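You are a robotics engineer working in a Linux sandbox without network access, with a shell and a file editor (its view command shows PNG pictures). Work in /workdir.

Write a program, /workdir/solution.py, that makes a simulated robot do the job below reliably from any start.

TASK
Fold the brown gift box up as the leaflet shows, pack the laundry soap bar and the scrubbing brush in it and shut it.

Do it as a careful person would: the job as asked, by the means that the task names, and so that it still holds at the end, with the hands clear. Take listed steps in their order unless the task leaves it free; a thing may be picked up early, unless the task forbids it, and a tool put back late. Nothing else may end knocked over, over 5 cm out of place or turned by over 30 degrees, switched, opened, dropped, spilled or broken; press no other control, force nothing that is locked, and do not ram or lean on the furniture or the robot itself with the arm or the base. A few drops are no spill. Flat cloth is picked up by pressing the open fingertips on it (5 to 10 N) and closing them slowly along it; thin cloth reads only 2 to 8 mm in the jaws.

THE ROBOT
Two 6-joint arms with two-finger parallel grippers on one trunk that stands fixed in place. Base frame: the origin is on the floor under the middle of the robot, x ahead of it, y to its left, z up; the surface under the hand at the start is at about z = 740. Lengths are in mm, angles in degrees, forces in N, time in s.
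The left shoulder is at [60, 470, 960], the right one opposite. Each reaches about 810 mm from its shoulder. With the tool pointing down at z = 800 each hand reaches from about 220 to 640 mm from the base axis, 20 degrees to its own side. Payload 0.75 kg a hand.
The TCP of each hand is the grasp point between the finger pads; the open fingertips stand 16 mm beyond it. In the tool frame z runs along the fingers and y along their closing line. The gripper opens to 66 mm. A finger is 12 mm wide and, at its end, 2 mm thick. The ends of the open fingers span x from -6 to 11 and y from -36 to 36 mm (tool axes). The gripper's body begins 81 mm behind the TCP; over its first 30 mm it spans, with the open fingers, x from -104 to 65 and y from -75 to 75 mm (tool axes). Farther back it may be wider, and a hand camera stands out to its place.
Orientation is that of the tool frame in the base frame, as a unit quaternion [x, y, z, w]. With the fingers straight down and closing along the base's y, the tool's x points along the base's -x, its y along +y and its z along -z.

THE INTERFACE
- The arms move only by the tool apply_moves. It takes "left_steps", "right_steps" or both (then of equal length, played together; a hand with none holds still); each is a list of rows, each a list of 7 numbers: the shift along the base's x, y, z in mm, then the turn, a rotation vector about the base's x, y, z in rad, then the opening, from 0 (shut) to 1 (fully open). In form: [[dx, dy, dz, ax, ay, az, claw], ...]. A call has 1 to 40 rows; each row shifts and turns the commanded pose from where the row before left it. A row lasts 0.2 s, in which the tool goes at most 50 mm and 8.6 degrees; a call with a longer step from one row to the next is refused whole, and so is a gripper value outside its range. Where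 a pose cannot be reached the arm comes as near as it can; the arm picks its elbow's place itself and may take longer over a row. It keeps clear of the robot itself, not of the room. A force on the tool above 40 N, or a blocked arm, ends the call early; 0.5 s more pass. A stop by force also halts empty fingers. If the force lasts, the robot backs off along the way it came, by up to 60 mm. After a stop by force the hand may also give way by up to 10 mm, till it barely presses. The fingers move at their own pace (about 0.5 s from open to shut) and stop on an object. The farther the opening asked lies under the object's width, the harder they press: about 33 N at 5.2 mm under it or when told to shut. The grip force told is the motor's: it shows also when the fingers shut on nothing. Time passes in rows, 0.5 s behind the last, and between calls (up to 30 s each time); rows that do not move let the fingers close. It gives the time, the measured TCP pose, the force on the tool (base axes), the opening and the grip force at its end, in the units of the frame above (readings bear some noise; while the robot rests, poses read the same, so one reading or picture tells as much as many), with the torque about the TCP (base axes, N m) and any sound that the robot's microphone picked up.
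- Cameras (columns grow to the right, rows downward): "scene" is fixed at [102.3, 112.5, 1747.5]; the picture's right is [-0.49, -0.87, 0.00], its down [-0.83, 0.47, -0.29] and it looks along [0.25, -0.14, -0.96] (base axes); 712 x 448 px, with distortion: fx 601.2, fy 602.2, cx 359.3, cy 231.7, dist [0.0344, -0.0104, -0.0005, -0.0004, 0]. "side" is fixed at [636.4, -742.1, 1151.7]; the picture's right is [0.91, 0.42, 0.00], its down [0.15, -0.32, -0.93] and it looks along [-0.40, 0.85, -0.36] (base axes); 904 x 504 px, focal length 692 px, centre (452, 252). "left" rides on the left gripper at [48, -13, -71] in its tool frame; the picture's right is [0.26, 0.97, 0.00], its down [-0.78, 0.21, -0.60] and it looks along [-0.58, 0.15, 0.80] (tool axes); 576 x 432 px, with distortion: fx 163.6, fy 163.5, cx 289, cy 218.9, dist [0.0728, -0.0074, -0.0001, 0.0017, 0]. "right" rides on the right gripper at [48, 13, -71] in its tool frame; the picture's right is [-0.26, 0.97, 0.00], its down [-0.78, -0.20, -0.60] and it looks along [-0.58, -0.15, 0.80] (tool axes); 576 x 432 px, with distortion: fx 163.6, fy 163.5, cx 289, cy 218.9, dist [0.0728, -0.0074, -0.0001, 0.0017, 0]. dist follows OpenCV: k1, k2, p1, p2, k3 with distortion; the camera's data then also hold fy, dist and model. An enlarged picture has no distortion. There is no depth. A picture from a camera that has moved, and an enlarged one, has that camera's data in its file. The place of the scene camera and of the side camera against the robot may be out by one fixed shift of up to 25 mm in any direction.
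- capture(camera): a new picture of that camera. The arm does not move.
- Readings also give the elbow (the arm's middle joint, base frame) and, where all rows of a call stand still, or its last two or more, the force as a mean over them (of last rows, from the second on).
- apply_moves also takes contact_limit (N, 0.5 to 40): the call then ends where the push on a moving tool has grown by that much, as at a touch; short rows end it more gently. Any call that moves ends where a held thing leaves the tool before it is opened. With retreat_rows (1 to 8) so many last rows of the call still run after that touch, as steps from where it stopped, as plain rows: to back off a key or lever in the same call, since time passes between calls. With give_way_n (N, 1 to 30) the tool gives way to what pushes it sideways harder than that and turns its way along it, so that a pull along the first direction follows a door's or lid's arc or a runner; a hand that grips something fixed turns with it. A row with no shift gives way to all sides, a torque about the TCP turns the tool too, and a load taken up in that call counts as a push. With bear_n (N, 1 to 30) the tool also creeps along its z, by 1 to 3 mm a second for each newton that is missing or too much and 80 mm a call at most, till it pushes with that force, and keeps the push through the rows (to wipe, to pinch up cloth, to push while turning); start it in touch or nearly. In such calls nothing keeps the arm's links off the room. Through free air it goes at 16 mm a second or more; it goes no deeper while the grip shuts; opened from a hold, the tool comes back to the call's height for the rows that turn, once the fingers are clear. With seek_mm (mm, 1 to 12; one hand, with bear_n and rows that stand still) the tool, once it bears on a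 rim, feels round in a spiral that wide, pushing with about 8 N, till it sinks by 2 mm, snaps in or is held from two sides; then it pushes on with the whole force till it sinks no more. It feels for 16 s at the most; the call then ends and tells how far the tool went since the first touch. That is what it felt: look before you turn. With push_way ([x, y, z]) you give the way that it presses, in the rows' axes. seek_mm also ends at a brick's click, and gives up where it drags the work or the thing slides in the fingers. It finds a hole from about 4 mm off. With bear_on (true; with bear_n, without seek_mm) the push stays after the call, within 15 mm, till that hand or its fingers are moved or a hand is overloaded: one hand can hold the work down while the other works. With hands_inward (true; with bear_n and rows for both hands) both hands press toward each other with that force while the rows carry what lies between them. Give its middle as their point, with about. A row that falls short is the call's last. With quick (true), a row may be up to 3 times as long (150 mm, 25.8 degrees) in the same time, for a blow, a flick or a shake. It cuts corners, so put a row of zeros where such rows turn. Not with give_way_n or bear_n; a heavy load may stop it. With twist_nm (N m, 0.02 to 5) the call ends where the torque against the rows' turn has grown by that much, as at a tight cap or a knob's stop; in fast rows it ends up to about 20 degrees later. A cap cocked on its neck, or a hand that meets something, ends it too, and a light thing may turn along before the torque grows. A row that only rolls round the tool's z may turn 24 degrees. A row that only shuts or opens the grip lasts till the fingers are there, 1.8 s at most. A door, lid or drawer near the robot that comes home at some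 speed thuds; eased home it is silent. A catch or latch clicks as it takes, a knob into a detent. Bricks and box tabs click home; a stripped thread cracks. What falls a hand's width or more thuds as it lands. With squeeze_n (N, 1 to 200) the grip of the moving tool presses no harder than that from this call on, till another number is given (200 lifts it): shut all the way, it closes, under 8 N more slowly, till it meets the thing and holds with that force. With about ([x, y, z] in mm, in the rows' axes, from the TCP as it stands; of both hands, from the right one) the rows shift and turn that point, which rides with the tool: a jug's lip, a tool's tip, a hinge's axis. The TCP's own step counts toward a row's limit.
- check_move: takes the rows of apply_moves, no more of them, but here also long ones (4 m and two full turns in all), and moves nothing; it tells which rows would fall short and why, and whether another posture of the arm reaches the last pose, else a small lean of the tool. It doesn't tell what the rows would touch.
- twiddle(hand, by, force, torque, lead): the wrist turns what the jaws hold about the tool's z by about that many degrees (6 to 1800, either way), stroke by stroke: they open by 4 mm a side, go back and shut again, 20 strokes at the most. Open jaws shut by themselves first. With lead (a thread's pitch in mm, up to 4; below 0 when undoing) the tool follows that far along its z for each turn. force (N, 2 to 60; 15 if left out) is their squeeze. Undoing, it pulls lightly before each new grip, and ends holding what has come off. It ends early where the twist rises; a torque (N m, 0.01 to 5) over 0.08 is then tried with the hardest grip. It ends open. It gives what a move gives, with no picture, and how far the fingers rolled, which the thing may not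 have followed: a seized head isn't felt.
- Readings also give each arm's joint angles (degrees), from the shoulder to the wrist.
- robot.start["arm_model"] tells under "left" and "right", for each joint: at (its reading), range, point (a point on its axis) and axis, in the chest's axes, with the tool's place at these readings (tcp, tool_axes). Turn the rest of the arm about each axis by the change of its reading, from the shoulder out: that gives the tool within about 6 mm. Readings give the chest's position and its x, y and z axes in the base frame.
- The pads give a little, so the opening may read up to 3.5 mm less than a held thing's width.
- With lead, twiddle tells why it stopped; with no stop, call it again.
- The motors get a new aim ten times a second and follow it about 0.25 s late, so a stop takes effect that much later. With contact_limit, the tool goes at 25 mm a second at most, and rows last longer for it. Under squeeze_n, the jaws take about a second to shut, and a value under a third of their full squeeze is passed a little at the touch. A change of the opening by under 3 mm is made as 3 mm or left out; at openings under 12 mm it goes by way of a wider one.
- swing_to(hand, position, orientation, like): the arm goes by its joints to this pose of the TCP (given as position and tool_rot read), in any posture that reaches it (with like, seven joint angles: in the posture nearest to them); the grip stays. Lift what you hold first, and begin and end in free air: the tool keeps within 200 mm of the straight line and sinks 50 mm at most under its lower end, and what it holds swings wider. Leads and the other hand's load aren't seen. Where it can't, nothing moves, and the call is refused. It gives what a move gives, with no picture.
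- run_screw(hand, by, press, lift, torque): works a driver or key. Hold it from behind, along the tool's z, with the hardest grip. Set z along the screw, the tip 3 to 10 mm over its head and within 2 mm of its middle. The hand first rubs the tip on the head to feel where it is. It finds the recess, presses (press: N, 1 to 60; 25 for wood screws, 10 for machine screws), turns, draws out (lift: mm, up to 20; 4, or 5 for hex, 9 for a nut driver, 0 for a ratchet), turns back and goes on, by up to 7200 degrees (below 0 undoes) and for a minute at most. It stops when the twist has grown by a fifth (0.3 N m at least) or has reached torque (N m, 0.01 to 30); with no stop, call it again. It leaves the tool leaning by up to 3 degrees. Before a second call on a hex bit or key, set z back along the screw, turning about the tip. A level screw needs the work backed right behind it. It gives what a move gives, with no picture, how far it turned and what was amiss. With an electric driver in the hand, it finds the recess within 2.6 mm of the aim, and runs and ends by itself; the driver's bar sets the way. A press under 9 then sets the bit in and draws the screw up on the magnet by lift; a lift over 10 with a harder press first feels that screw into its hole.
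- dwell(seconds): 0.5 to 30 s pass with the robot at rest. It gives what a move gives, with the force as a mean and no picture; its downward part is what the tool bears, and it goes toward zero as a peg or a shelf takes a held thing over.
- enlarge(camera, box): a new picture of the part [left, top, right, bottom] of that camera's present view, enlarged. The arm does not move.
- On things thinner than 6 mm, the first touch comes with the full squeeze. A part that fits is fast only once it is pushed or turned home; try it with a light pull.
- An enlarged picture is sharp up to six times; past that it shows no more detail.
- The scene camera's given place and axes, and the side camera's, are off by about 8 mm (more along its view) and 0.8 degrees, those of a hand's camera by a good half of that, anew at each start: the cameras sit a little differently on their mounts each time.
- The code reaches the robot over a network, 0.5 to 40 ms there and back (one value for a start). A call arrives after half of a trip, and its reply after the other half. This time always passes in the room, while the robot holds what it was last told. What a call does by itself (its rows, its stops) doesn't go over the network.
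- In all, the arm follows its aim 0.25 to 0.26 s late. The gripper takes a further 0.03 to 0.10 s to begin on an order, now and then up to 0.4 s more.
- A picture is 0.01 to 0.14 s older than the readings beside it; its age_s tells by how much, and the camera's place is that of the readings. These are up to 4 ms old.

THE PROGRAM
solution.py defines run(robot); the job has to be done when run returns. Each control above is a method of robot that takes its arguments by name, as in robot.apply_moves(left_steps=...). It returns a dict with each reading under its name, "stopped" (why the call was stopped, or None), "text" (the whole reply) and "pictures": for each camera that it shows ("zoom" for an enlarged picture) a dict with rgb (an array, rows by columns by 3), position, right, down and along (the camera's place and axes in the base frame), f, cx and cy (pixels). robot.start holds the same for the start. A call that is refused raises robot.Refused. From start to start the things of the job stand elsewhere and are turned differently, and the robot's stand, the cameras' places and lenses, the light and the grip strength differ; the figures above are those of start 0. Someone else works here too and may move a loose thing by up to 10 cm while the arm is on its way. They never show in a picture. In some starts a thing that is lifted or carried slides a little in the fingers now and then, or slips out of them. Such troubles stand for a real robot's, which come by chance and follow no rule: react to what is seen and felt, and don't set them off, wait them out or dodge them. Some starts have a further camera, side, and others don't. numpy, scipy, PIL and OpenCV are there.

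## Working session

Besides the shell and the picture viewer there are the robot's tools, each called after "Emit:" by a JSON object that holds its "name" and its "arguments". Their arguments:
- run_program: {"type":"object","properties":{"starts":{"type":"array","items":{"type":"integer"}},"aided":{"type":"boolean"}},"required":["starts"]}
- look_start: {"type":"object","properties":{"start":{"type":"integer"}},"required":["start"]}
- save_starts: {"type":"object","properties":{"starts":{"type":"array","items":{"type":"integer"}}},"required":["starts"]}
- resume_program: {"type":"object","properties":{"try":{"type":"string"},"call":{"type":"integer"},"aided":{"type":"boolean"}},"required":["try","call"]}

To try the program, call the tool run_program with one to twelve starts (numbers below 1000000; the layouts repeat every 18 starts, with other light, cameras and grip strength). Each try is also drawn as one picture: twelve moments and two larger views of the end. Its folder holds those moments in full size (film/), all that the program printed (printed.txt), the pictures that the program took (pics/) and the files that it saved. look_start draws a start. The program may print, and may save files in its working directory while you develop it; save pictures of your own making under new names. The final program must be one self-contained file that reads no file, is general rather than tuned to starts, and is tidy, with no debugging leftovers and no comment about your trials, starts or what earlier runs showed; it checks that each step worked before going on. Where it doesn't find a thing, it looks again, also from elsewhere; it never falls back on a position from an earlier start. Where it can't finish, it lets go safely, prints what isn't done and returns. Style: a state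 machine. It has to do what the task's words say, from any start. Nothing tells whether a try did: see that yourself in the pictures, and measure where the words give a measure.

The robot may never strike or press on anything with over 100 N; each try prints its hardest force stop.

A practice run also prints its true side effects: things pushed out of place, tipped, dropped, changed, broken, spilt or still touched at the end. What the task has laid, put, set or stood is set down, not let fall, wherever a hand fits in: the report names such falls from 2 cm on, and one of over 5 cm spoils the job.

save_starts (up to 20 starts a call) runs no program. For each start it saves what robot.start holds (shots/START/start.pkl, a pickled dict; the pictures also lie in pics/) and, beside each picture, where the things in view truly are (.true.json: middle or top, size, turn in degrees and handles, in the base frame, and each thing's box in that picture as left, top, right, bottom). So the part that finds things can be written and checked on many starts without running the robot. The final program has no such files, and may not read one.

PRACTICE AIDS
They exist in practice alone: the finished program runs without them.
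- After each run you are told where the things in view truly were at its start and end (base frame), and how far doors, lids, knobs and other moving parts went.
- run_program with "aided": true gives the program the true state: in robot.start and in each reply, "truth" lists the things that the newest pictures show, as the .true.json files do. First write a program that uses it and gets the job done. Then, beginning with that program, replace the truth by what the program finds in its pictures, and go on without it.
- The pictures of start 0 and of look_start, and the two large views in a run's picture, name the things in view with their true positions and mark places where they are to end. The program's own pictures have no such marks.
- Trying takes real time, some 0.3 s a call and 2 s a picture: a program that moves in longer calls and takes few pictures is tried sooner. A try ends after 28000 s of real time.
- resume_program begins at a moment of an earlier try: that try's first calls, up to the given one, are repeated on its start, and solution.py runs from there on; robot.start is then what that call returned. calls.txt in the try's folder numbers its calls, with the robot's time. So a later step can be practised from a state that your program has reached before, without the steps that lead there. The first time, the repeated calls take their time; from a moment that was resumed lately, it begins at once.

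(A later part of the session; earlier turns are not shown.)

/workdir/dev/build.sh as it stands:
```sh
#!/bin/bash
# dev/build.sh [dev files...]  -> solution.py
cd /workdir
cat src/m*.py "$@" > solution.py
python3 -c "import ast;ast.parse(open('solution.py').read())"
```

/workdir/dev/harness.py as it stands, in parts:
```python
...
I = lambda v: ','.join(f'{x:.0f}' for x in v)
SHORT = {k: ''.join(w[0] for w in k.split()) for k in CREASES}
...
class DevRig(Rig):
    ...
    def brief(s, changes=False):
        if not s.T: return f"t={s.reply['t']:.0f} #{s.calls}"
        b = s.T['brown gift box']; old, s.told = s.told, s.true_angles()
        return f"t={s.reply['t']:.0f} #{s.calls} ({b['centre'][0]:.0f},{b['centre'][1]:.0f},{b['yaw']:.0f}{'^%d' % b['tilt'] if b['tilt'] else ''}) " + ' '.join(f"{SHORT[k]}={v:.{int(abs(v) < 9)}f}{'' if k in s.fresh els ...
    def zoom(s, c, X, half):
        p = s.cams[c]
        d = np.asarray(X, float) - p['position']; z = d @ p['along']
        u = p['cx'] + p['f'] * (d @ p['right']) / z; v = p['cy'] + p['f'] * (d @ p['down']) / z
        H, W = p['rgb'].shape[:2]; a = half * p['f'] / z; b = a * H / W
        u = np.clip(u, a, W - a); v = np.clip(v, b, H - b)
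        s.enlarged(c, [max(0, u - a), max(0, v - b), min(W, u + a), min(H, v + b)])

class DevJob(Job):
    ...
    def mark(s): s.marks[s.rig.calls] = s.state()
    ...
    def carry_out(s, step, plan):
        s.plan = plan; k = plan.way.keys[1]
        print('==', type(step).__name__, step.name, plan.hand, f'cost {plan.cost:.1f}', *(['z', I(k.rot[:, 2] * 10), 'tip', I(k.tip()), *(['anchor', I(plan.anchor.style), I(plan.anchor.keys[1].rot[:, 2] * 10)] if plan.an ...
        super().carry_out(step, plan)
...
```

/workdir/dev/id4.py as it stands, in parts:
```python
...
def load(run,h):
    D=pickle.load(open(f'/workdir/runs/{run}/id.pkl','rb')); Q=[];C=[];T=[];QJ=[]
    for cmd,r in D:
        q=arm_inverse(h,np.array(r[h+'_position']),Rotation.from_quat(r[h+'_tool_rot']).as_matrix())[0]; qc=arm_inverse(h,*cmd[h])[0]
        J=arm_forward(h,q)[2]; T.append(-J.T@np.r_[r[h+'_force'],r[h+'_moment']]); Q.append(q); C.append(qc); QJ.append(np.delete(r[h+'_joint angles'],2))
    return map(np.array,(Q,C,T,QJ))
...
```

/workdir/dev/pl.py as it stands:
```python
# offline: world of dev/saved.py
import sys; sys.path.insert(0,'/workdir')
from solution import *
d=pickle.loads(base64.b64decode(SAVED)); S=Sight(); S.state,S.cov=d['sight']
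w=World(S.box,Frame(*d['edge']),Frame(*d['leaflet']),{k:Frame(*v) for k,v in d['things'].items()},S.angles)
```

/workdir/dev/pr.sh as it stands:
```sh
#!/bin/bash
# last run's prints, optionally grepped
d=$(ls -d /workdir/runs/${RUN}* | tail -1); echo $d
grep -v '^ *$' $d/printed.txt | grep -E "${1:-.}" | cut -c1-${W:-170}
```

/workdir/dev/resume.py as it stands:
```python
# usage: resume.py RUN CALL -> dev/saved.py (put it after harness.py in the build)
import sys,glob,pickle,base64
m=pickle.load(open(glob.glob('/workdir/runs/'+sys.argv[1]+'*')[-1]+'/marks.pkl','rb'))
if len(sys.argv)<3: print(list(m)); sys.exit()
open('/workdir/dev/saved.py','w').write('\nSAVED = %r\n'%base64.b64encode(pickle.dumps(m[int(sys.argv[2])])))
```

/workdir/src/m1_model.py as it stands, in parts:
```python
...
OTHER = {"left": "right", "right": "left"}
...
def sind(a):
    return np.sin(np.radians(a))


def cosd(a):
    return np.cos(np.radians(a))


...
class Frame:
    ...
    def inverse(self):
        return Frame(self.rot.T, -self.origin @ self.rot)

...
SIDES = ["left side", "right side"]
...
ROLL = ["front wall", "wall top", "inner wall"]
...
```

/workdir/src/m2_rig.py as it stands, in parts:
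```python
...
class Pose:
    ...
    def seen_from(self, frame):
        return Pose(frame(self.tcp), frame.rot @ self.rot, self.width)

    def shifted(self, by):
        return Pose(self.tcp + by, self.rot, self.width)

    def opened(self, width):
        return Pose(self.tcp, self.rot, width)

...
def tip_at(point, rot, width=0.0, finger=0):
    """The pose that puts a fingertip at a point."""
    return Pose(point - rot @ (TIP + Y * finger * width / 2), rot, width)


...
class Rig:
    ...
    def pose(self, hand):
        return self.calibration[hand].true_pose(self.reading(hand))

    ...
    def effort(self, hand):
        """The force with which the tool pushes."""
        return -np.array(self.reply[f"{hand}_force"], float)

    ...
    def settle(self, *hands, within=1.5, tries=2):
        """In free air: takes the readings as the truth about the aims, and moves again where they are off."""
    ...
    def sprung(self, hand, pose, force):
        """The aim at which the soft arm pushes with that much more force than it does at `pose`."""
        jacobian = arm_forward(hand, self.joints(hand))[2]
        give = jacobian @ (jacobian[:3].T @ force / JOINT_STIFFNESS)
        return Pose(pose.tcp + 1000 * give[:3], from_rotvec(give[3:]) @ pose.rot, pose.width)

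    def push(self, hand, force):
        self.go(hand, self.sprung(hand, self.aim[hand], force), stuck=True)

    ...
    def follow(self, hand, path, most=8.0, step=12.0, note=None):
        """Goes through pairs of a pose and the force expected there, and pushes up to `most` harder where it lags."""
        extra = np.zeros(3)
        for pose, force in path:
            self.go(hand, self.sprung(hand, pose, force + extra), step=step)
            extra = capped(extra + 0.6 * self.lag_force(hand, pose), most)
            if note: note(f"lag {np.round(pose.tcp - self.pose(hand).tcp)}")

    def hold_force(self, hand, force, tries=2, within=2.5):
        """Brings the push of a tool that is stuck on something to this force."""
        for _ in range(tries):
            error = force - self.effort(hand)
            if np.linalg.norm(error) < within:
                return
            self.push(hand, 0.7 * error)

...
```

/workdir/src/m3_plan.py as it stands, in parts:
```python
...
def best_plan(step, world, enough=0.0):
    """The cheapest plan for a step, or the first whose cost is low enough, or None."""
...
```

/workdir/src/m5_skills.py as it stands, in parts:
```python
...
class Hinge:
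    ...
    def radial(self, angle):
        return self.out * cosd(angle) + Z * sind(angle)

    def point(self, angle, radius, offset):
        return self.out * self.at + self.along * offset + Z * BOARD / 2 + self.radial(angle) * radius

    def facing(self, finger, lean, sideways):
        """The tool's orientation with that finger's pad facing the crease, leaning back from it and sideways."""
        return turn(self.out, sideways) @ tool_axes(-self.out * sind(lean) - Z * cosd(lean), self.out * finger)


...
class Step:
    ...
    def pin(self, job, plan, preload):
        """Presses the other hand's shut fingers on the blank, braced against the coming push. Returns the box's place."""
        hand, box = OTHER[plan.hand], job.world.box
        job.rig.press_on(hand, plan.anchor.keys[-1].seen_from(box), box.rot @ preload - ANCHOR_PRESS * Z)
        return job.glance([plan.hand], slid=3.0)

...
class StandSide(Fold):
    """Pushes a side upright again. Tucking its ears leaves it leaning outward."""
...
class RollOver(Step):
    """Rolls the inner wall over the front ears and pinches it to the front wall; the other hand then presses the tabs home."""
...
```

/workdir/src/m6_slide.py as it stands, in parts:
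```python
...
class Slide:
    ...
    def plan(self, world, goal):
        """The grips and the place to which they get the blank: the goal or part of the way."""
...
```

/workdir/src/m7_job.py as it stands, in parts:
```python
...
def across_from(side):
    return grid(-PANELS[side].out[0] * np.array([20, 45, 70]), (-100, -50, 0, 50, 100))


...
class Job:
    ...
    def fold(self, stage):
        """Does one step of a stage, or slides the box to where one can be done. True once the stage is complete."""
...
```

View /workdir/pics/a.png

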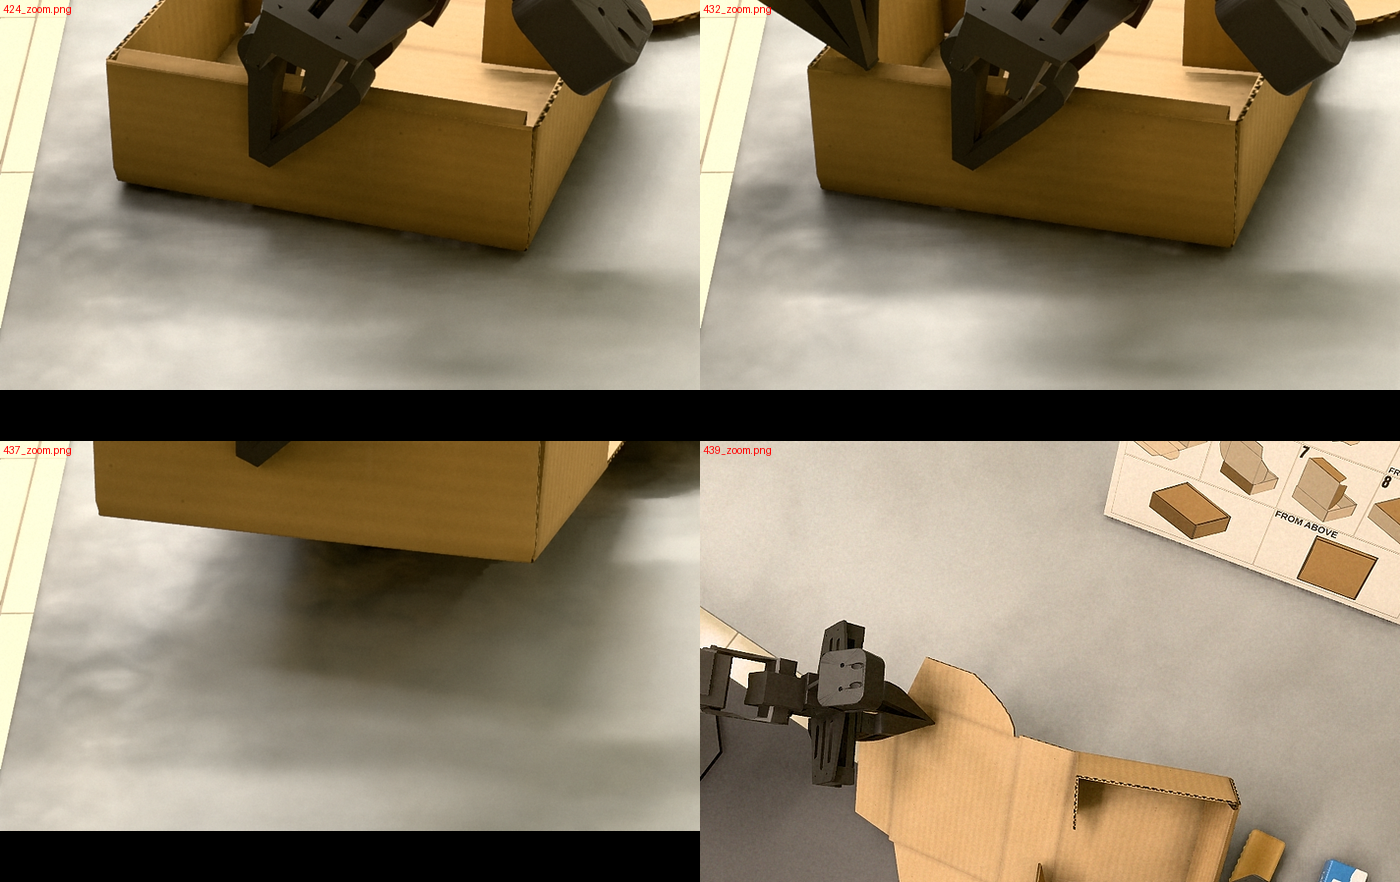

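```bash
cd /workdir
python3 - <<'EOF'
import pickle
log=pickle.load(open('/workdir/runs/048_start15/log.pkl','rb'))
for n,(aim,r) in enumerate(log,354):
    T={t['name'].replace('brown gift box ',''):t for t in r.get('truth') or []}
    if n in (374,378,382,386,389,390,391) or n==355:
        print(n,{k:T[k]['now'] for k in ('front wall','wall top','inner wall','left side','left front ear','right side','right front ear') if k in T}, r.get('right_width'), r.get('right_grasp_force'))
print(T.keys()); print(T.get('inner wall')); print(T.get('brown gift box'));print(T.get('inside'))
print(log[20][1]['text'])
EOF
```

```text
355 {'front wall': 37.5, 'wall top': 1.3, 'inner wall': 8.5, 'left side': 81.4, 'left front ear': 95.2, 'right side': 82.2} 40.2 0.0
374 {'front wall': 89.6, 'wall top': 49.8, 'inner wall': 115.1, 'left side': 86.8, 'left front ear': 89.6, 'right side': 86.8, 'right front ear': 89.6} 17.9 17.8
378 {'front wall': 90.5, 'wall top': 59.3, 'inner wall': 120.2, 'left side': 87.8, 'left front ear': 90.0, 'right side': 87.8, 'right front ear': 90.0} 8.2 18.2
382 {'front wall': 90.4, 'wall top': 59.5, 'inner wall': 120.0, 'left side': 87.9, 'left front ear': 90.0, 'right side': 87.9, 'right front ear': 90.0} 8.2 18.5
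386 {'front wall': 90.4, 'wall top': 60.3, 'inner wall': 119.3, 'left side': 88.0, 'left front ear': 90.0, 'right side': 88.0, 'right front ear': 90.0} 8.2 18.1
389 {'front wall': 90.2, 'wall top': 70.9, 'inner wall': 102.0, 'left side': 88.4, 'left front ear': 89.8, 'right side': 88.4, 'right front ear': 89.7} 14.8 1.0
390 {'front wall': 90.2, 'wall top': 71.0, 'inner wall': 101.8, 'left side': 88.4, 'left front ear': 89.8, 'right side': 88.4, 'right front ear': 89.7} 29.6 0.0
391 {'front wall': 88.4, 'wall top': 55.7, 'inner wall': 98.1, 'left side': 87.6, 'left front ear': 89.4, 'right side': 87.6, 'right front ear': 89.4} 29.6 0.3
dict_keys(['brown gift box', 'laundry soap bar', 'inside', 'scrubbing brush', 'wall top', 'inner wall', 'front wall', 'right lid wing', 'left front ear', 'lid', 'right front ear', 'lid flap', 'left side', 'right side', 'back wall', 'left back ear'])
{'name': 'brown gift box inner wall', 'centre': [279.0, -158.0, 959.0], 'handles': [[287.0, -148.0, 943.0]], 'moves': 'turns', 'axis': [-0.77, -0.3, -0.56], 'pivot': [269.0, -172.0, 981.0], 'now': 117.3, 'shut_open': [90.0, 0.0]}
{'name': 'brown gift box', 'centre': [268.0, -88.0, 937.0], 'size': [183.0, 153.0, 3.0], 'yaw': 21.0, 'tilt': 35, 'foot_top_z': [877.0, 997.0]}
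{'name': 'brown gift box inside', 'top': [267.0, -87.0, 939.0], 'size': [156.0, 116.0], 'yaw': 21.0}
t: 475.8
left_position: [400.6, 159.8, 759.4]
left_tool_rot: [-0.622, 0.783, -0.012, -0.007]
left_force: [0.3, 5.3, 19.6]
left_moment: [-0.14, -0.04, -0.04]
left_width: 0.0
left_grasp_force: 15.7
left_joint angles: [41.9, 38.2, 0.0, 93.6, 1.5, 47.0, 117.8]
left_elbow: [233.0, 314.8, 1158.9]
right_position: [342.3, -13.1, 781.3]
right_tool_rot: [0.204, 0.958, 0.081, -0.183]
right_force: [-1.9, -6.0, -0.5]
right_moment: [-0.03, -0.01, -0.04]
right_width: 17.9
right_grasp_force: 17.8
right_joint angles: [49.9, 51.0, 0.0, 66.3, 25.2, 66.7, 63.0]
right_elbow: [234.0, -263.1, 1103.0]
right joints allow a turn about the tool's z of: [110.0, -230.0]
chest position: [-0.1, 0.1, 959.9]
chest axes: [[1.0, 0.0, 0.0003], [0.0, 1.0, 0.0001], [-0.0003, -0.0001, 1.0]]
```

```bash
cd /workdir && cat > dev/t2.py <<'EOF'

def fine(job):
    T = job.rig.T
    return ' '.join(f"{SHORT[k]}={T[k]['now']}" for k in (*ROLL, 'left side', 'left front ear')) + f" w={job.rig.pose(job.plan.hand).width:.1f}"

def arc(self, grip, angle, radius, width=None, lean=None, back=0):
    lean = np.interp(angle, (100, 170), (25, 0)) if lean is None else lean
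    inward = np.interp(angle, (0, 90, 180), (-1.4, 0, 7.5)) + radius * sind(angle)
    tip = self.hinge.point(90, self.hinge.length + radius * cosd(angle) + 2 * sind(angle), grip.offset)
    width = max(np.interp(angle, (0, 90, 130), (30, 42, 0)), (inward + 5) / cosd(lean)) if width is None else width
    return tip_at(tip + Y * (inward - back), self.hinge.facing(grip.finger, lean, grip.lean), width, -grip.finger)

def perform(self, job, plan):
    rig, hand, other, grip = job.rig, plan.hand, OTHER[plan.hand], plan.way.style
    box = self.pin(job, plan, -Y * 4)
    note = lambda tag: print('  ', tag, 'tip', I(box.inverse()(rig.pose(hand).tip(-grip.finger))), 'F', I(box.rot.T @ rig.effort(hand)), fine(job), rig.brief()[:26])
    go = lambda path, most=6: rig.follow(hand, [(pose.seen_from(box), box.rot @ force) for pose, force in path], most=most, note=note)
    first, upright = plan.way.keys[1], arc(self, grip, 0, 24)
    rig.go(hand, first.seen_from(box), step=25)
    rig.settle(hand, within=3, tries=1)
    path = [(upright.shifted((first.tcp - upright.tcp) * (1, 0.5, 0.25)), Y * 3), (upright, Y * 4)]
    for a in (30, 55, 75, 90, 100, 105):
        path.append((arc(self, grip, a, 22), self.hinge.radial(180 + a) * np.interp(a, (30, 100), (10, 20))))
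    go(path); job.mark()
    path = [(arc(self, grip, 105, 34), -Z * 7), (arc(self, grip, 110, 45), -Z * 6)]
    for a in (125, 140, 152, 164):
        path.append((arc(self, grip, a, 46), self.hinge.radial(180 + a) * 7 + Y * np.interp(a, (100, 150), (0, 5))))
    go(path); job.mark()
    rig.go(hand, rig.sprung(hand, arc(self, grip, 175, 46).seen_from(box), box.rot @ Y * 2).opened(0), step=12); note('pinched')
    rig.go(hand, rig.aim[hand], rig.aim[hand]); note('wait')
    for f in (-4, -4, 4, 4):
        rig.push(hand, box.rot @ Y * f); note(f'push {f}')
    rig.zoom('side', box([0, -50, 30]), 150)
    here = rig.pose(hand)
    rig.go(hand, here.opened(14), here.opened(14)); note('eased')
    rig.go(hand, here.opened(30), here.opened(30)); note('open'); job.mark()
    raise SystemExit
RollOver.perform = perform

def main(job):
    job.verbose = False
    try: job.fold(front_steps)
    except SystemExit: pass
EOF
python3 dev/resume.py 046 354 && dev/build.sh dev/harness.py dev/saved.py dev/t2.py && echo ok
```

```text
ok
```

Emit:
{"name": "resume_program", "arguments": {"try": "046_start15", "call": 354, "aided": true}}

```text
start 15: the program ran to its end; ended at 470 s after 14 calls; force stops 1, the hardest at 40 N; side effects: gift box inner is still touched; gift box back is still touched; picture: runs/049_start15/film.png
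truly, at the start (base frame, mm): brown gift box middle [398.0, 58.0, 741.0], turned 38.0 degrees; laundry soap bar middle [357.0, -330.0, 754.0], turned 12.0 degrees; brown gift box inside top [397.0, 60.0, 743.0], turned 38.0 degrees; scrubbing brush middle [336.0, -225.0, 755.0], turned 8.0 degrees; brown gift box back wall middle [333.0, 141.0, 741.0], turned to -0.0 degrees (shut 90.0, open 0.0); brown gift box left back ear middle [240.0, 65.0, 741.0], turned to 0.0 degrees (shut 90.0, open 0.0); brown gift box left side middle [303.0, -16.0, 741.0], turned to 0.0 degrees (shut 90.0, open 0.0); brown gift box lid middle [271.0, 220.0, 741.0], turned to -0.0 degrees (shut 90.0, open 0.0); brown gift box right back ear middle [429.0, 213.0, 741.0], turned to 0.0 degrees (shut 90.0, open 0.0); brown gift box right side middle [493.0, 133.0, 741.0], turned to -0.0 degrees (shut 90.0, open 0.0); brown gift box left lid wing middle [184.0, 156.0, 741.0], turned to 0.0 degrees (shut 90.0, open 0.0); brown gift box left front ear middle [367.0, -96.0, 741.0], turned to -0.0 degrees (shut 90.0, open 0.0); brown gift box front wall middle [463.0, -24.0, 741.0], turned to -0.0 degrees (shut 90.0, open 0.0); brown gift box right lid wing middle [355.0, 290.0, 741.0], turned to 0.0 degrees (shut 90.0, open 0.0); brown gift box wall top middle [483.0, -50.0, 741.0], turned to -0.0 degrees (shut 90.0, open 0.0); brown gift box right front ear middle [556.0, 52.0, 741.0], turned to -0.0 degrees (shut 90.0, open 0.0)
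truly, at the end (base frame, mm): brown gift box middle [381.0, 38.0, 741.0], turned -20.0 degrees; laundry soap bar middle [357.0, -330.0, 754.0], turned 12.0 degrees; brown gift box inside top [382.0, 39.0, 743.0], turned -20.0 degrees; scrubbing brush middle [336.0, -225.0, 755.0], turned 8.0 degrees; brown gift box wall top middle [359.0, -25.0, 800.0], turned to 57.9 degrees (shut 90.0, open 0.0); brown gift box back wall middle [417.0, 137.0, 741.0], turned to -0.0 degrees (shut 90.0, open 0.0); brown gift box inner wall middle [369.0, 4.0, 807.0], turned to 13.4 degrees (shut 90.0, open 0.0); brown gift box front wall middle [357.0, -31.0, 770.0], turned to 97.1 degrees (shut 90.0, open 0.0); brown gift box left back ear middle [340.0, 129.0, 776.0], turned to 91.5 degrees (shut 90.0, open 0.0); brown gift box left front ear middle [291.0, 12.0, 775.0], turned to 129.7 degrees (shut 90.0, open 0.0); brown gift box lid middle [450.0, 231.0, 742.0], turned to 0.1 degrees (shut 90.0, open 0.0); brown gift box right front ear middle [436.0, -39.0, 774.0], turned to 132.1 degrees (shut 90.0, open 0.0); brown gift box right back ear middle [470.0, 79.0, 776.0], turned to 97.5 degrees (shut 90.0, open 0.0); brown gift box left side middle [289.0, 71.0, 769.0], turned to 76.5 degrees (shut 90.0, open 0.0); brown gift box left lid wing middle [349.0, 271.0, 742.0], turned to 0.1 degrees (shut 90.0, open 0.0); brown gift box right side middle [474.0, 5.0, 769.0], turned to 76.5 degrees (shut 90.0, open 0.0)
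truly, parts that move: brown gift box back wall turns from 90 (shut) to 0 (open) degrees: -0 at the start, -0 to -0 on the way, -0 at the end; brown gift box left back ear turns from 90 (shut) to 0 (open) degrees: 0 at the start, 0 to 91.5 on the way, 91.5 at the end; brown gift box left side turns from 90 (shut) to 0 (open) degrees: 0 at the start, 0 to 81.4 on the way, 76.5 at the end; brown gift box lid turns from 90 (shut) to 0 (open) degrees: -0 at the start, -0 to 0.1 on the way, 0.1 at the end; brown gift box right back ear turns from 90 (shut) to 0 (open) degrees: 0 at the start, 0 to 97.5 on the way, 97.5 at the end; brown gift box right side turns from 90 (shut) to 0 (open) degrees: -0 at the start, -0 to 82.2 on the way, 76.5 at the end; brown gift box left lid wing turns from 90 (shut) to 0 (open) degrees: 0 at the start, 0 to 0.1 on the way, 0.1 at the end; brown gift box left front ear turns from 90 (shut) to 0 (open) degrees: -0 at the start, -0 to 132.5 on the way, 129.7 at the end
```

```bash
cd /workdir && dev/pr.sh | head -40
```

```text
/workdir/runs/049_start15
   NOTE taken
== RollOver inner wall right cost 3.9
   lag [-0. -3. -1.] tip -27,-131,77 F 2,4,-1 fw=56.1 wt=4.2 iw=11.8 ls=81.4 lfe=95.2 w=29.6 t=463 #362 (381,38,-20) fw
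   lag [ 0. -1. -1.] tip -26,-77,83 F 3,6,-3 fw=88.4 wt=4.4 iw=11.6 ls=81.4 lfe=95.2 w=29.6 t=464 #363 (381,38,-20) fw
   lag [-0. -3. -1.] tip -26,-64,79 F 2,9,-6 fw=94.6 wt=13.9 iw=18.3 ls=79.6 lfe=123.3 w=33.1 t=465 #364 (381,38,-20) fw
   lag [-1. -4. -1.] tip -26,-54,74 F 0,2,-13 fw=99.3 wt=25.5 iw=20.8 ls=72.2 lfe=132.5 w=38.6 t=466 #365 (381,38,-20) fw
   lag [-0. -2. -3.] tip -26,-53,69 F 1,2,-23 fw=97.3 wt=48.4 iw=19.0 ls=74.1 lfe=124.4 w=39.8 t=467 #366 (381,38,-20) fw
   lag [-0. -1. -6.] tip -26,-52,67 F 2,5,-34 fw=98.0 wt=52.0 iw=16.1 ls=75.0 lfe=127.4 w=44.1 t=468 #367 (381,38,-20) fw
ath); job.mark()
    ~~^^^^^^
  File "solution.py", line 2016, in <lambda>
    go = lambda path, most=6: rig.follow(hand, [(pose.seen_from(box), box.rot @ force) for pose, force in path], most=most, note=note)
                              ~~~~~~~~~~^^^^^^^^^^^^^^^^^^^^^^^^^^^^^^^^^^^^^^^^^^^^^^^^^^^^^^^^^^^^^^^^^^^^^^^^^^^^^^^^^^^^^^^^^^^^^^
  File "solution.py", line 461, in follow
    self.go(hand, self.sprung(hand, pose, force + extra), step=step)
    ~~~~~~~^^^^^^^^^^^^^^^^^^^^^^^^^^^^^^^^^^^^^^^^^^^^^^^^^^^^^^^^^
  File "solution.py", line 429, in go
    self.move({hand: poses}, **options)
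    ~~~~~~~~~^^^^^^^^^^^^^^^^^^^^^^^^^^
  File "solution.py", line 426, in move
    raise Trouble(reply["stopped"])
<run_path>.Trouble: stopped in row 1 (right hand): the force on the tool passed its limit at 40 N (the readings are from after the stop); the commanded pose is now the me
END t=470 #368 (381,38,-20) fw=97 wt=58 iw=13 ls=76 lfe=130 lbe=92 rs=76 rfe=132 rbe=98
```

```bash
cd /workdir && python3 - <<'EOF'
s=open('dev/t2.py').read()
a=s.index('def arc('); b=s.index('RollOver.perform = perform')
new='''def perform(self, job, plan):
    rig, hand, other, grip = job.rig, plan.hand, OTHER[plan.hand], plan.way.style
    box = self.pin(job, plan, -Y * 4)
    note = lambda tag: print('  ', tag, 'tip', I(box.inverse()(rig.pose(hand).tip(-grip.finger))), 'F', I(box.rot.T @ rig.effort(hand)), fine(job), rig.brief()[:26])
    at = lambda y, z, lean, w: tip_at(np.array([grip.offset, y, z], float), self.hinge.facing(grip.finger, lean, grip.lean), w, -grip.finger).seen_from(box)
    go = lambda path, most=6: rig.follow(hand, [(at(*k[:4]), box.rot @ (0, *k[4:])) for k in path], most=most, note=note)
    rig.go(hand, plan.way.keys[1].seen_from(box), step=25)
    rig.settle(hand, within=3, tries=1)
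    go([(-150, 88, 25, 30, 3, 0), (-80, 100, 25, 30, 4, 0), (-64, 98, 22, 30, 5, -2), (-49, 89, 15, 30, 3, -5), (-43, 77, 8, 30, 0, -7), (-43, 68, 3, 30, -2, -8),
        (-43, 62, 0, 30, -2, -14)])
    go([(-43, 60, 0, 30, -2, -20), (-43, 59, 0, 30, 0, -24)], most=3); job.mark()
    go([(-38, 63, -6, 30, 0, -5), (-33, 62, -4, 54, 0, -5), (-31, 50, 0, 54, 0, -7), (-36, 36, 0, 48, 0, -6), (-46, 24, 0, 38, 0, -4), (-55, 18, 0, 28, 0, -3)]); job.mark()
    rig.go(hand, rig.sprung(hand, at(-66, 16, 0, 14), box.rot @ Y * 0).opened(0), step=12); note('pinched')
    rig.go(hand, rig.aim[hand], rig.aim[hand]); note('wait')
    for f in (-4, -4, 4, 4):
        rig.push(hand, box.rot @ Y * f); note(f'push {f}')
    here = rig.pose(hand)
    rig.go(hand, here.opened(14), here.opened(14)); note('eased')
    rig.go(hand, here.opened(30), here.opened(30)); note('open'); job.mark()
    raise SystemExit
'''
open('dev/t2.py','w').write(s[:a]+new+s[b:])
EOF
dev/build.sh dev/harness.py dev/saved.py dev/t2.py && echo ok
```

```text
ok
```

Emit:
{"name": "resume_program", "arguments": {"try": "046_start15", "call": 354, "aided": true}}

```text
start 15: the program ran to its end; ended at 470 s after 16 calls; force stops 1, the hardest at 43 N; side effects: gift box front is still touched; gift box roll is still touched; gift box inner is still touched; gift box back is still touched; picture: runs/050_start15/film.png
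truly, at the start (base frame, mm): brown gift box middle [398.0, 58.0, 741.0], turned 38.0 degrees; laundry soap bar middle [357.0, -330.0, 754.0], turned 12.0 degrees; brown gift box inside top [397.0, 60.0, 743.0], turned 38.0 degrees; scrubbing brush middle [336.0, -225.0, 755.0], turned 8.0 degrees; brown gift box back wall middle [333.0, 141.0, 741.0], turned to -0.0 degrees (shut 90.0, open 0.0); brown gift box left back ear middle [240.0, 65.0, 741.0], turned to 0.0 degrees (shut 90.0, open 0.0); brown gift box left side middle [303.0, -16.0, 741.0], turned to 0.0 degrees (shut 90.0, open 0.0); brown gift box lid middle [271.0, 220.0, 741.0], turned to -0.0 degrees (shut 90.0, open 0.0); brown gift box right back ear middle [429.0, 213.0, 741.0], turned to 0.0 degrees (shut 90.0, open 0.0); brown gift box right side middle [493.0, 133.0, 741.0], turned to -0.0 degrees (shut 90.0, open 0.0); brown gift box left lid wing middle [184.0, 156.0, 741.0], turned to 0.0 degrees (shut 90.0, open 0.0); brown gift box left front ear middle [367.0, -96.0, 741.0], turned to -0.0 degrees (shut 90.0, open 0.0); brown gift box front wall middle [463.0, -24.0, 741.0], turned to -0.0 degrees (shut 90.0, open 0.0); brown gift box right lid wing middle [355.0, 290.0, 741.0], turned to 0.0 degrees (shut 90.0, open 0.0); brown gift box wall top middle [483.0, -50.0, 741.0], turned to -0.0 degrees (shut 90.0, open 0.0); brown gift box right front ear middle [556.0, 52.0, 741.0], turned to -0.0 degrees (shut 90.0, open 0.0)
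truly, at the end (base frame, mm): brown gift box middle [381.0, 38.0, 741.0], turned -20.0 degrees; laundry soap bar middle [357.0, -330.0, 754.0], turned 12.0 degrees; brown gift box inside top [381.0, 40.0, 743.0], turned -20.0 degrees; scrubbing brush middle [336.0, -225.0, 755.0], turned 8.0 degrees; brown gift box wall top middle [356.0, -30.0, 801.0], turned to 41.1 degrees (shut 90.0, open 0.0); brown gift box inner wall middle [366.0, -3.0, 797.0], turned to 61.7 degrees (shut 90.0, open 0.0); brown gift box back wall middle [416.0, 138.0, 741.0], turned to -0.0 degrees (shut 90.0, open 0.0); brown gift box front wall middle [355.0, -33.0, 770.0], turned to 91.1 degrees (shut 90.0, open 0.0); brown gift box left back ear middle [343.0, 129.0, 773.0], turned to 91.5 degrees (shut 90.0, open 0.0); brown gift box left front ear middle [295.0, -5.0, 773.0], turned to 97.5 degrees (shut 90.0, open 0.0); brown gift box lid middle [449.0, 232.0, 742.0], turned to 0.1 degrees (shut 90.0, open 0.0); brown gift box right front ear middle [420.0, -49.0, 773.0], turned to 96.8 degrees (shut 90.0, open 0.0); brown gift box right back ear middle [466.0, 82.0, 773.0], turned to 97.5 degrees (shut 90.0, open 0.0); brown gift box left side middle [291.0, 70.0, 770.0], turned to 83.1 degrees (shut 90.0, open 0.0); brown gift box left lid wing middle [348.0, 271.0, 742.0], turned to 0.1 degrees (shut 90.0, open 0.0); brown gift box right side middle [470.0, 7.0, 770.0], turned to 82.7 degrees (shut 90.0, open 0.0)
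truly, parts that move: brown gift box back wall turns from 90 (shut) to 0 (open) degrees: -0 at the start, -0 to 0.4 on the way, -0 at the end; brown gift box left back ear turns from 90 (shut) to 0 (open) degrees: 0 at the start, 0 to 91.5 on the way, 91.5 at the end; brown gift box left side turns from 90 (shut) to 0 (open) degrees: 0 at the start, 0 to 83.1 on the way, 83.1 at the end; brown gift box lid turns from 90 (shut) to 0 (open) degrees: -0 at the start, -0 to 0.1 on the way, 0.1 at the end; brown gift box right back ear turns from 90 (shut) to 0 (open) degrees: 0 at the start, 0 to 97.5 on the way, 97.5 at the end; brown gift box right side turns from 90 (shut) to 0 (open) degrees: -0 at the start, -0 to 82.7 on the way, 82.7 at the end; brown gift box left lid wing turns from 90 (shut) to 0 (open) degrees: 0 at the start, 0 to 0.1 on the way, 0.1 at the end; brown gift box left front ear turns from 90 (shut) to 0 (open) degrees: -0 at the start, -0 to 105 on the way, 97.5 at the end
```

```bash
cd /workdir && dev/pr.sh | head -40
```

```text
/workdir/runs/050_start15
   NOTE taken
== RollOver inner wall right cost 3.9
   lag [-2. -3. -1.] tip -24,-147,89 F 2,5,-2 fw=48.3 wt=3.2 iw=10.7 ls=81.4 lfe=95.2 w=29.6 t=462 #362 (381,38,-20) fw
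   lag [-1. -1. -0.] tip -25,-79,100 F 2,5,-2 fw=84.2 wt=4.4 iw=11.7 ls=81.4 lfe=95.2 w=29.6 t=464 #363 (381,38,-20) fw
   lag [-0.  0.  1.] tip -25,-64,96 F 2,7,-2 fw=91.2 wt=8.2 iw=15.0 ls=81.4 lfe=96.3 w=29.6 t=465 #364 (381,38,-20) fw
   lag [-1.  1.  1.] tip -24,-50,88 F 1,5,-6 fw=92.3 wt=24.2 iw=23.5 ls=81.3 lfe=105.0 w=30.0 t=466 #365 (381,38,-20) fw
   lag [-0.  2.  4.] tip -24,-45,73 F 1,4,-7 fw=90.0 wt=52.6 iw=24.3 ls=81.5 lfe=98.7 w=30.4 t=467 #366 (381,38,-20) fw
   lag [-1.  2.  2.] tip -24,-45,66 F 1,4,-12 fw=89.6 wt=48.9 iw=43.6 ls=82.1 lfe=97.6 w=30.4 t=468 #367 (381,38,-20) fw
   lag [-1.  2.  1.] tip -24,-44,61 F 2,3,-18 fw=91.1 wt=39.5 iw=63.1 ls=82.7 lfe=98.2 w=30.8 t=469 #368 (381,38,-20) fw
   lag [-1.  1. -1.] tip -24,-44,61 F -1,-3,-37 fw=91.1 wt=39.6 iw=64.1 ls=83.0 lfe=97.9 w=30.8 t=470 #369 (381,38,-20) fw
^^^^^^^^^^^^^^^^^^^^^^^^^^^^^^^^^^^^^^^^^^^^^^^^^^^^^^^
  File "solution.py", line 2010, in <lambda>
    go = lambda path, most=6: rig.follow(hand, [(at(*k[:4]), box.rot @ (0, *k[4:])) for k in path], most=most, note=note)
                              ~~~~~~~~~~^^^^^^^^^^^^^^^^^^^^^^^^^^^^^^^^^^^^^^^^^^^^^^^^^^^^^^^^^^^^^^^^^^^^^^^^^^^^^^^^^
  File "solution.py", line 461, in follow
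    self.go(hand, self.sprung(hand, pose, force + extra), step=step)
    ~~~~~~~^^^^^^^^^^^^^^^^^^^^^^^^^^^^^^^^^^^^^^^^^^^^^^^^^^^^^^^^^
  File "solution.py", line 429, in go
    self.move({hand: poses}, **options)
    ~~~~~~~~~^^^^^^^^^^^^^^^^^^^^^^^^^^
  File "solution.py", line 426, in move
    raise Trouble(reply["stopped"])
<run_path>.Trouble: stopped in row 1 (right hand): the force on the tool passed its limit at 43 N (the readings are from after the stop); the commanded pose is now the me
END t=470 #370 (381,38,-20) fw=91 wt=41 iw=62 ls=83 lfe=98 lbe=92 rs=83 rfe=97 rbe=98
```

```bash
cd /workdir
python3 - <<'EOF'
s=open('dev/t2.py').read()
a=s.index('def main(job)')
s=s[:a]+'''def main(job):
    job.verbose = False
    for side in SIDES:
        step = StandSide(side, job.world.angles, across_from(side))
        job.carry_out(step, best_plan(step, job.world))
    try: job.fold(front_steps)
    except SystemExit: pass
'''
s=s.replace('''        (-43, 62, 0, 30, -2, -14)])
    go([(-43, 60, 0, 30, -2, -20), (-43, 59, 0, 30, 0, -24)], most=3); job.mark()''','''        (-45, 63, -3, 30, -3, -10)], most=3)
    for f in (18, 24, 26):
        rig.hold_force(hand, box.rot @ (0, -2, -f), tries=1); note('press')
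    job.mark()''')
open('dev/t2.py','w').write(s)
EOF
dev/build.sh dev/harness.py dev/saved.py dev/t2.py && timeout 200 python3 - <<'EOF'
import sys; sys.path.insert(0,'/workdir/dev')
from pl import *
for side in SIDES:
    p=best_plan(StandSide(side,w.angles,across_from(side)),w); print(side,p and p.cost)
EOF
```

```text
left side 3.119677120216609
right side 2.345263563053238
```

Emit:
{"name": "resume_program", "arguments": {"try": "046_start15", "call": 354, "aided": true}}

```text
start 15: the program ran to its end; ended at 538 s after 77 calls; force stops 0; side effects: gift box inner is still touched; gift box back is still touched; picture: runs/051_start15/film.png
truly, at the start (base frame, mm): brown gift box middle [398.0, 58.0, 741.0], turned 38.0 degrees; laundry soap bar middle [357.0, -330.0, 754.0], turned 12.0 degrees; brown gift box inside top [397.0, 60.0, 743.0], turned 38.0 degrees; scrubbing brush middle [336.0, -225.0, 755.0], turned 8.0 degrees; brown gift box back wall middle [333.0, 141.0, 741.0], turned to -0.0 degrees (shut 90.0, open 0.0); brown gift box left back ear middle [240.0, 65.0, 741.0], turned to 0.0 degrees (shut 90.0, open 0.0); brown gift box left side middle [303.0, -16.0, 741.0], turned to 0.0 degrees (shut 90.0, open 0.0); brown gift box lid middle [271.0, 220.0, 741.0], turned to -0.0 degrees (shut 90.0, open 0.0); brown gift box right back ear middle [429.0, 213.0, 741.0], turned to 0.0 degrees (shut 90.0, open 0.0); brown gift box right side middle [493.0, 133.0, 741.0], turned to -0.0 degrees (shut 90.0, open 0.0); brown gift box left lid wing middle [184.0, 156.0, 741.0], turned to 0.0 degrees (shut 90.0, open 0.0); brown gift box left front ear middle [367.0, -96.0, 741.0], turned to -0.0 degrees (shut 90.0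, open 0.0); brown gift box front wall middle [463.0, -24.0, 741.0], turned to -0.0 degrees (shut 90.0, open 0.0); brown gift box right lid wing middle [355.0, 290.0, 741.0], turned to 0.0 degrees (shut 90.0, open 0.0); brown gift box wall top middle [483.0, -50.0, 741.0], turned to -0.0 degrees (shut 90.0, open 0.0); brown gift box right front ear middle [556.0, 52.0, 741.0], turned to -0.0 degrees (shut 90.0, open 0.0)
truly, at the end (base frame, mm): brown gift box middle [378.0, 40.0, 741.0], turned -20.0 degrees; laundry soap bar middle [357.0, -330.0, 754.0], turned 12.0 degrees; brown gift box inside top [378.0, 41.0, 743.0], turned -20.0 degrees; scrubbing brush middle [336.0, -225.0, 755.0], turned 8.0 degrees; brown gift box front wall middle [352.0, -33.0, 770.0], turned to 88.7 degrees (shut 90.0, open 0.0); brown gift box inner wall middle [357.0, -17.0, 773.0], turned to 73.7 degrees (shut 90.0, open 0.0); brown gift box wall top middle [353.0, -30.0, 799.0], turned to 85.9 degrees (shut 90.0, open 0.0); brown gift box back wall middle [414.0, 139.0, 741.0], turned to -0.0 degrees (shut 90.0, open 0.0); brown gift box left front ear middle [295.0, -8.0, 770.0], turned to 89.5 degrees (shut 90.0, open 0.0); brown gift box left back ear middle [344.0, 129.0, 770.0], turned to 91.5 degrees (shut 90.0, open 0.0); brown gift box right front ear middle [411.0, -50.0, 770.0], turned to 89.5 degrees (shut 90.0, open 0.0); brown gift box lid middle [447.0, 233.0, 742.0], turned to 0.1 degrees (shut 90.0, open 0.0); brown gift box right back ear middle [460.0, 84.0, 770.0], turned to 97.5 degrees (shut 90.0, open 0.0); brown gift box left side middle [292.0, 71.0, 770.0], turned to 89.9 degrees (shut 90.0, open 0.0); brown gift box left lid wing middle [346.0, 273.0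, 742.0], turned to 0.1 degrees (shut 90.0, open 0.0); brown gift box right side middle [464.0, 9.0, 770.0], turned to 89.9 degrees (shut 90.0, open 0.0)
truly, parts that move: brown gift box back wall turns from 90 (shut) to 0 (open) degrees: -0 at the start, -0 to 0.1 on the way, -0 at the end; brown gift box left back ear turns from 90 (shut) to 0 (open) degrees: 0 at the start, 0 to 91.5 on the way, 91.5 at the end; brown gift box left side turns from 90 (shut) to 0 (open) degrees: 0 at the start, 0 to 92 on the way, 89.9 at the end; brown gift box lid turns from 90 (shut) to 0 (open) degrees: -0 at the start, -0.1 to 0.1 on the way, 0.1 at the end; brown gift box right back ear turns from 90 (shut) to 0 (open) degrees: 0 at the start, 0 to 97.5 on the way, 97.5 at the end; brown gift box right side turns from 90 (shut) to 0 (open) degrees: -0 at the start, -0 to 92 on the way, 89.9 at the end; brown gift box left lid wing turns from 90 (shut) to 0 (open) degrees: 0 at the start, 0 to 0.1 on the way, 0.1 at the end; brown gift box left front ear turns from 90 (shut) to 0 (open) degrees: -0 at the start, -0 to 97 on the way, 89.5 at the end
```

```bash
cd /workdir && dev/pr.sh | head -40
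```

```text
/workdir/runs/051_start15
   NOTE taken
== StandSide left side left cost 3.1
   done t=474 #374 (381,39,-20) fw=38 wt=1.3 iw=8.5 ls=87 lfe=95 lbe=92 rs=82 rfe=93 rbe=98 | err -4,-2,0 iw-3
== StandSide right side right cost 2.4
   done t=504 #398 (378,40,-20) rs=86 | err -5,-1,-0 
== RollOver inner wall right cost 3.4
   lag [-0. -2. -3.] tip -25,-148,91 F 1,4,-0 fw=48.5 wt=2.8 iw=10.3 ls=86.4 lfe=95.2 w=29.6 t=517 #408 (378,40,-20) fw
   lag [1. 1. 3.] tip -26,-82,97 F 2,6,-1 fw=84.1 wt=4.6 iw=11.9 ls=86.4 lfe=95.2 w=29.6 t=518 #409 (378,40,-20) fw
   lag [1. 1. 3.] tip -26,-66,95 F 2,8,-2 fw=90.6 wt=9.5 iw=16.1 ls=86.4 lfe=95.2 w=29.2 t=519 #410 (378,40,-20) fw
   lag [1. 2. 4.] tip -26,-52,85 F 2,8,-5 fw=90.6 wt=32.0 iw=23.1 ls=86.4 lfe=95.2 w=29.6 t=520 #411 (378,40,-20) fw
   lag [1. 2. 5.] tip -25,-45,72 F 1,5,-4 fw=90.5 wt=55.4 iw=23.1 ls=86.4 lfe=95.2 w=30.4 t=521 #412 (378,40,-20) fw
   lag [1. 2. 2.] tip -25,-45,66 F 1,4,-10 fw=89.0 wt=69.1 iw=21.8 ls=86.4 lfe=95.2 w=30.0 t=522 #413 (378,40,-20) fw
   lag [1. 0. 0.] tip -26,-46,63 F 4,3,-15 fw=88.0 wt=75.6 iw=21.8 ls=86.8 lfe=93.8 w=30.0 t=523 #414 (378,40,-20) fw
   press tip -26,-48,61 F -2,-3,-20 fw=85.4 wt=80.2 iw=20.9 ls=87.5 lfe=90.0 w=30.0 t=524 #415 (378,40,-20) fw
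   press tip -26,-48,61 F -1,-4,-22 fw=85.4 wt=80.8 iw=20.3 ls=87.5 lfe=90.0 w=30.0 t=524 #416 (378,40,-20) fw
   press tip -26,-48,61 F 1,-2,-24 fw=85.5 wt=81.5 iw=19.4 ls=87.7 lfe=90.1 w=30.0 t=525 #417 (378,40,-20) fw
   lag [3. 3. 3.] tip -27,-42,60 F 4,11,-11 fw=90.6 wt=82.3 iw=15.5 ls=88.5 lfe=97.0 w=30.4 t=526 #418 (378,40,-20) fw
   lag [2. 1. 9.] tip -27,-35,53 F -2,-10,-1 fw=87.8 wt=89.5 iw=18.7 ls=89.0 lfe=90.6 w=54.2 t=527 #419 (378,40,-20) fw
   lag [2. 1. 4.] tip -27,-33,46 F -2,-8,-2 fw=90.5 wt=93.5 iw=21.2 ls=89.9 lfe=93.8 w=54.2 t=528 #420 (378,40,-20) fw
   lag [ 0. -2.  0.] tip -26,-34,36 F -0,-0,-7 fw=88.2 wt=97.1 iw=29.7 ls=90.1 lfe=90.1 w=48.4 t=529 #421 (378,40,-20) fw
   lag [-1. -3. -4.] tip -25,-43,28 F -3,-10,-1 fw=88.6 wt=97.2 iw=44.1 ls=90.2 lfe=90.0 w=38.6 t=530 #422 (378,40,-20) fw
   lag [-1. -3. -6.] tip -25,-51,24 F -2,-8,-3 fw=88.8 wt=97.2 iw=56.9 ls=90.2 lfe=90.0 w=28.5 t=531 #423 (378,40,-20) fw
   pinched tip -25,-58,23 F -3,-8,-4 fw=89.0 wt=91.2 iw=71.4 ls=90.0 lfe=89.6 w=20.7 t=532 #424 (378,40,-20) fw
   wait tip -25,-58,23 F -4,-8,-4 fw=89.0 wt=91.0 iw=71.8 ls=90.0 lfe=89.6 w=20.7 t=533 #425 (378,40,-20) fw
   push -4 tip -25,-59,23 F -1,-6,-5 fw=88.9 wt=89.9 iw=73.3 ls=90.0 lfe=89.6 w=20.3 t=534 #426 (378,40,-20) fw
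   push -4 tip -25,-59,23 F -1,-10,-3 fw=88.9 wt=89.1 iw=74.5 ls=90.0 lfe=89.6 w=20.3 t=534 #427 (378,40,-20) fw
   push 4 tip -25,-59,23 F 1,-2,-1 fw=88.9 wt=88.8 iw=74.9 ls=90.0 lfe=89.6 w=20.3 t=535 #428 (378,40,-20) fw
   push 4 tip -25,-59,23 F -2,-5,-5 fw=88.9 wt=88.6 iw=75.3 ls=90.0 lfe=89.6 w=19.9 t=536 #429 (378,40,-20) fw
   eased tip -25,-60,23 F -3,-7,-1 fw=88.9 wt=85.7 iw=79.5 ls=89.9 lfe=89.6 w=19.1 t=537 #430 (378,40,-20) fw
   open tip -26,-55,23 F -3,-4,2 fw=88.7 wt=85.9 iw=73.7 ls=89.9 lfe=89.5 w=30.4 t=538 #431 (378,40,-20) fw
END t=538 #431 (378,40,-20) fw=89 wt=86 iw=74 ls=90 lfe=90 lbe=92 rs=90 rfe=90 rbe=98
```

```bash
cd /workdir
python3 - <<'EOF'
s=open('dev/t2.py').read()
a=s.index('    go([(-150, 88'); b=s.index('    raise SystemExit')
s=s[:a]+'''    go([(-150, 88, 25, 30, 3, 0), (-80, 100, 25, 30, 4, 0), (-62, 98, 22, 34, 5, -2), (-45, 89, 15, 42, 3, -5), (-33, 76, 8, 52, 0, -6), (-27, 60, 3, 60, 0, -7),
        (-26, 47, 0, 60, -1, -7), (-29, 35, 0, 58, -3, -7), (-36, 25, 0, 50, -4, -6), (-45, 17, 0, 42, -5, -5), (-53, 13, 0, 34, -6, -4)]); job.mark()
    rig.go(hand, rig.sprung(hand, at(-58, 13, 0, 20), box.rot @ (0, -3, 0)).opened(0), step=12); note('pinched')
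    for f in ((-6, 5), (-6, 6), (-10, 6), (-10, 6), (-3, -8), (-3, -10), (-3, 0)):
        rig.hold_force(hand, box.rot @ (0, *f), tries=1, within=0); note(f'hold {f}')
    rig.zoom('side', box([0, -50, 30]), 150)
    here = rig.pose(hand)
    rig.go(hand, here.opened(here.width + 8), here.opened(here.width + 8)); note('eased')
    rig.go(hand, here.opened(40), here.opened(40)); note('open'); job.mark()
'''+s[b:]
a=s.index('    for side in SIDES:'); b=s.index('    try: job.fold')
s=s[:a]+s[b:]
open('dev/t2.py','w').write(s)
EOF
python3 dev/resume.py 051 398 && dev/build.sh dev/harness.py dev/saved.py dev/t2.py && echo ok
```

```text
ok
```

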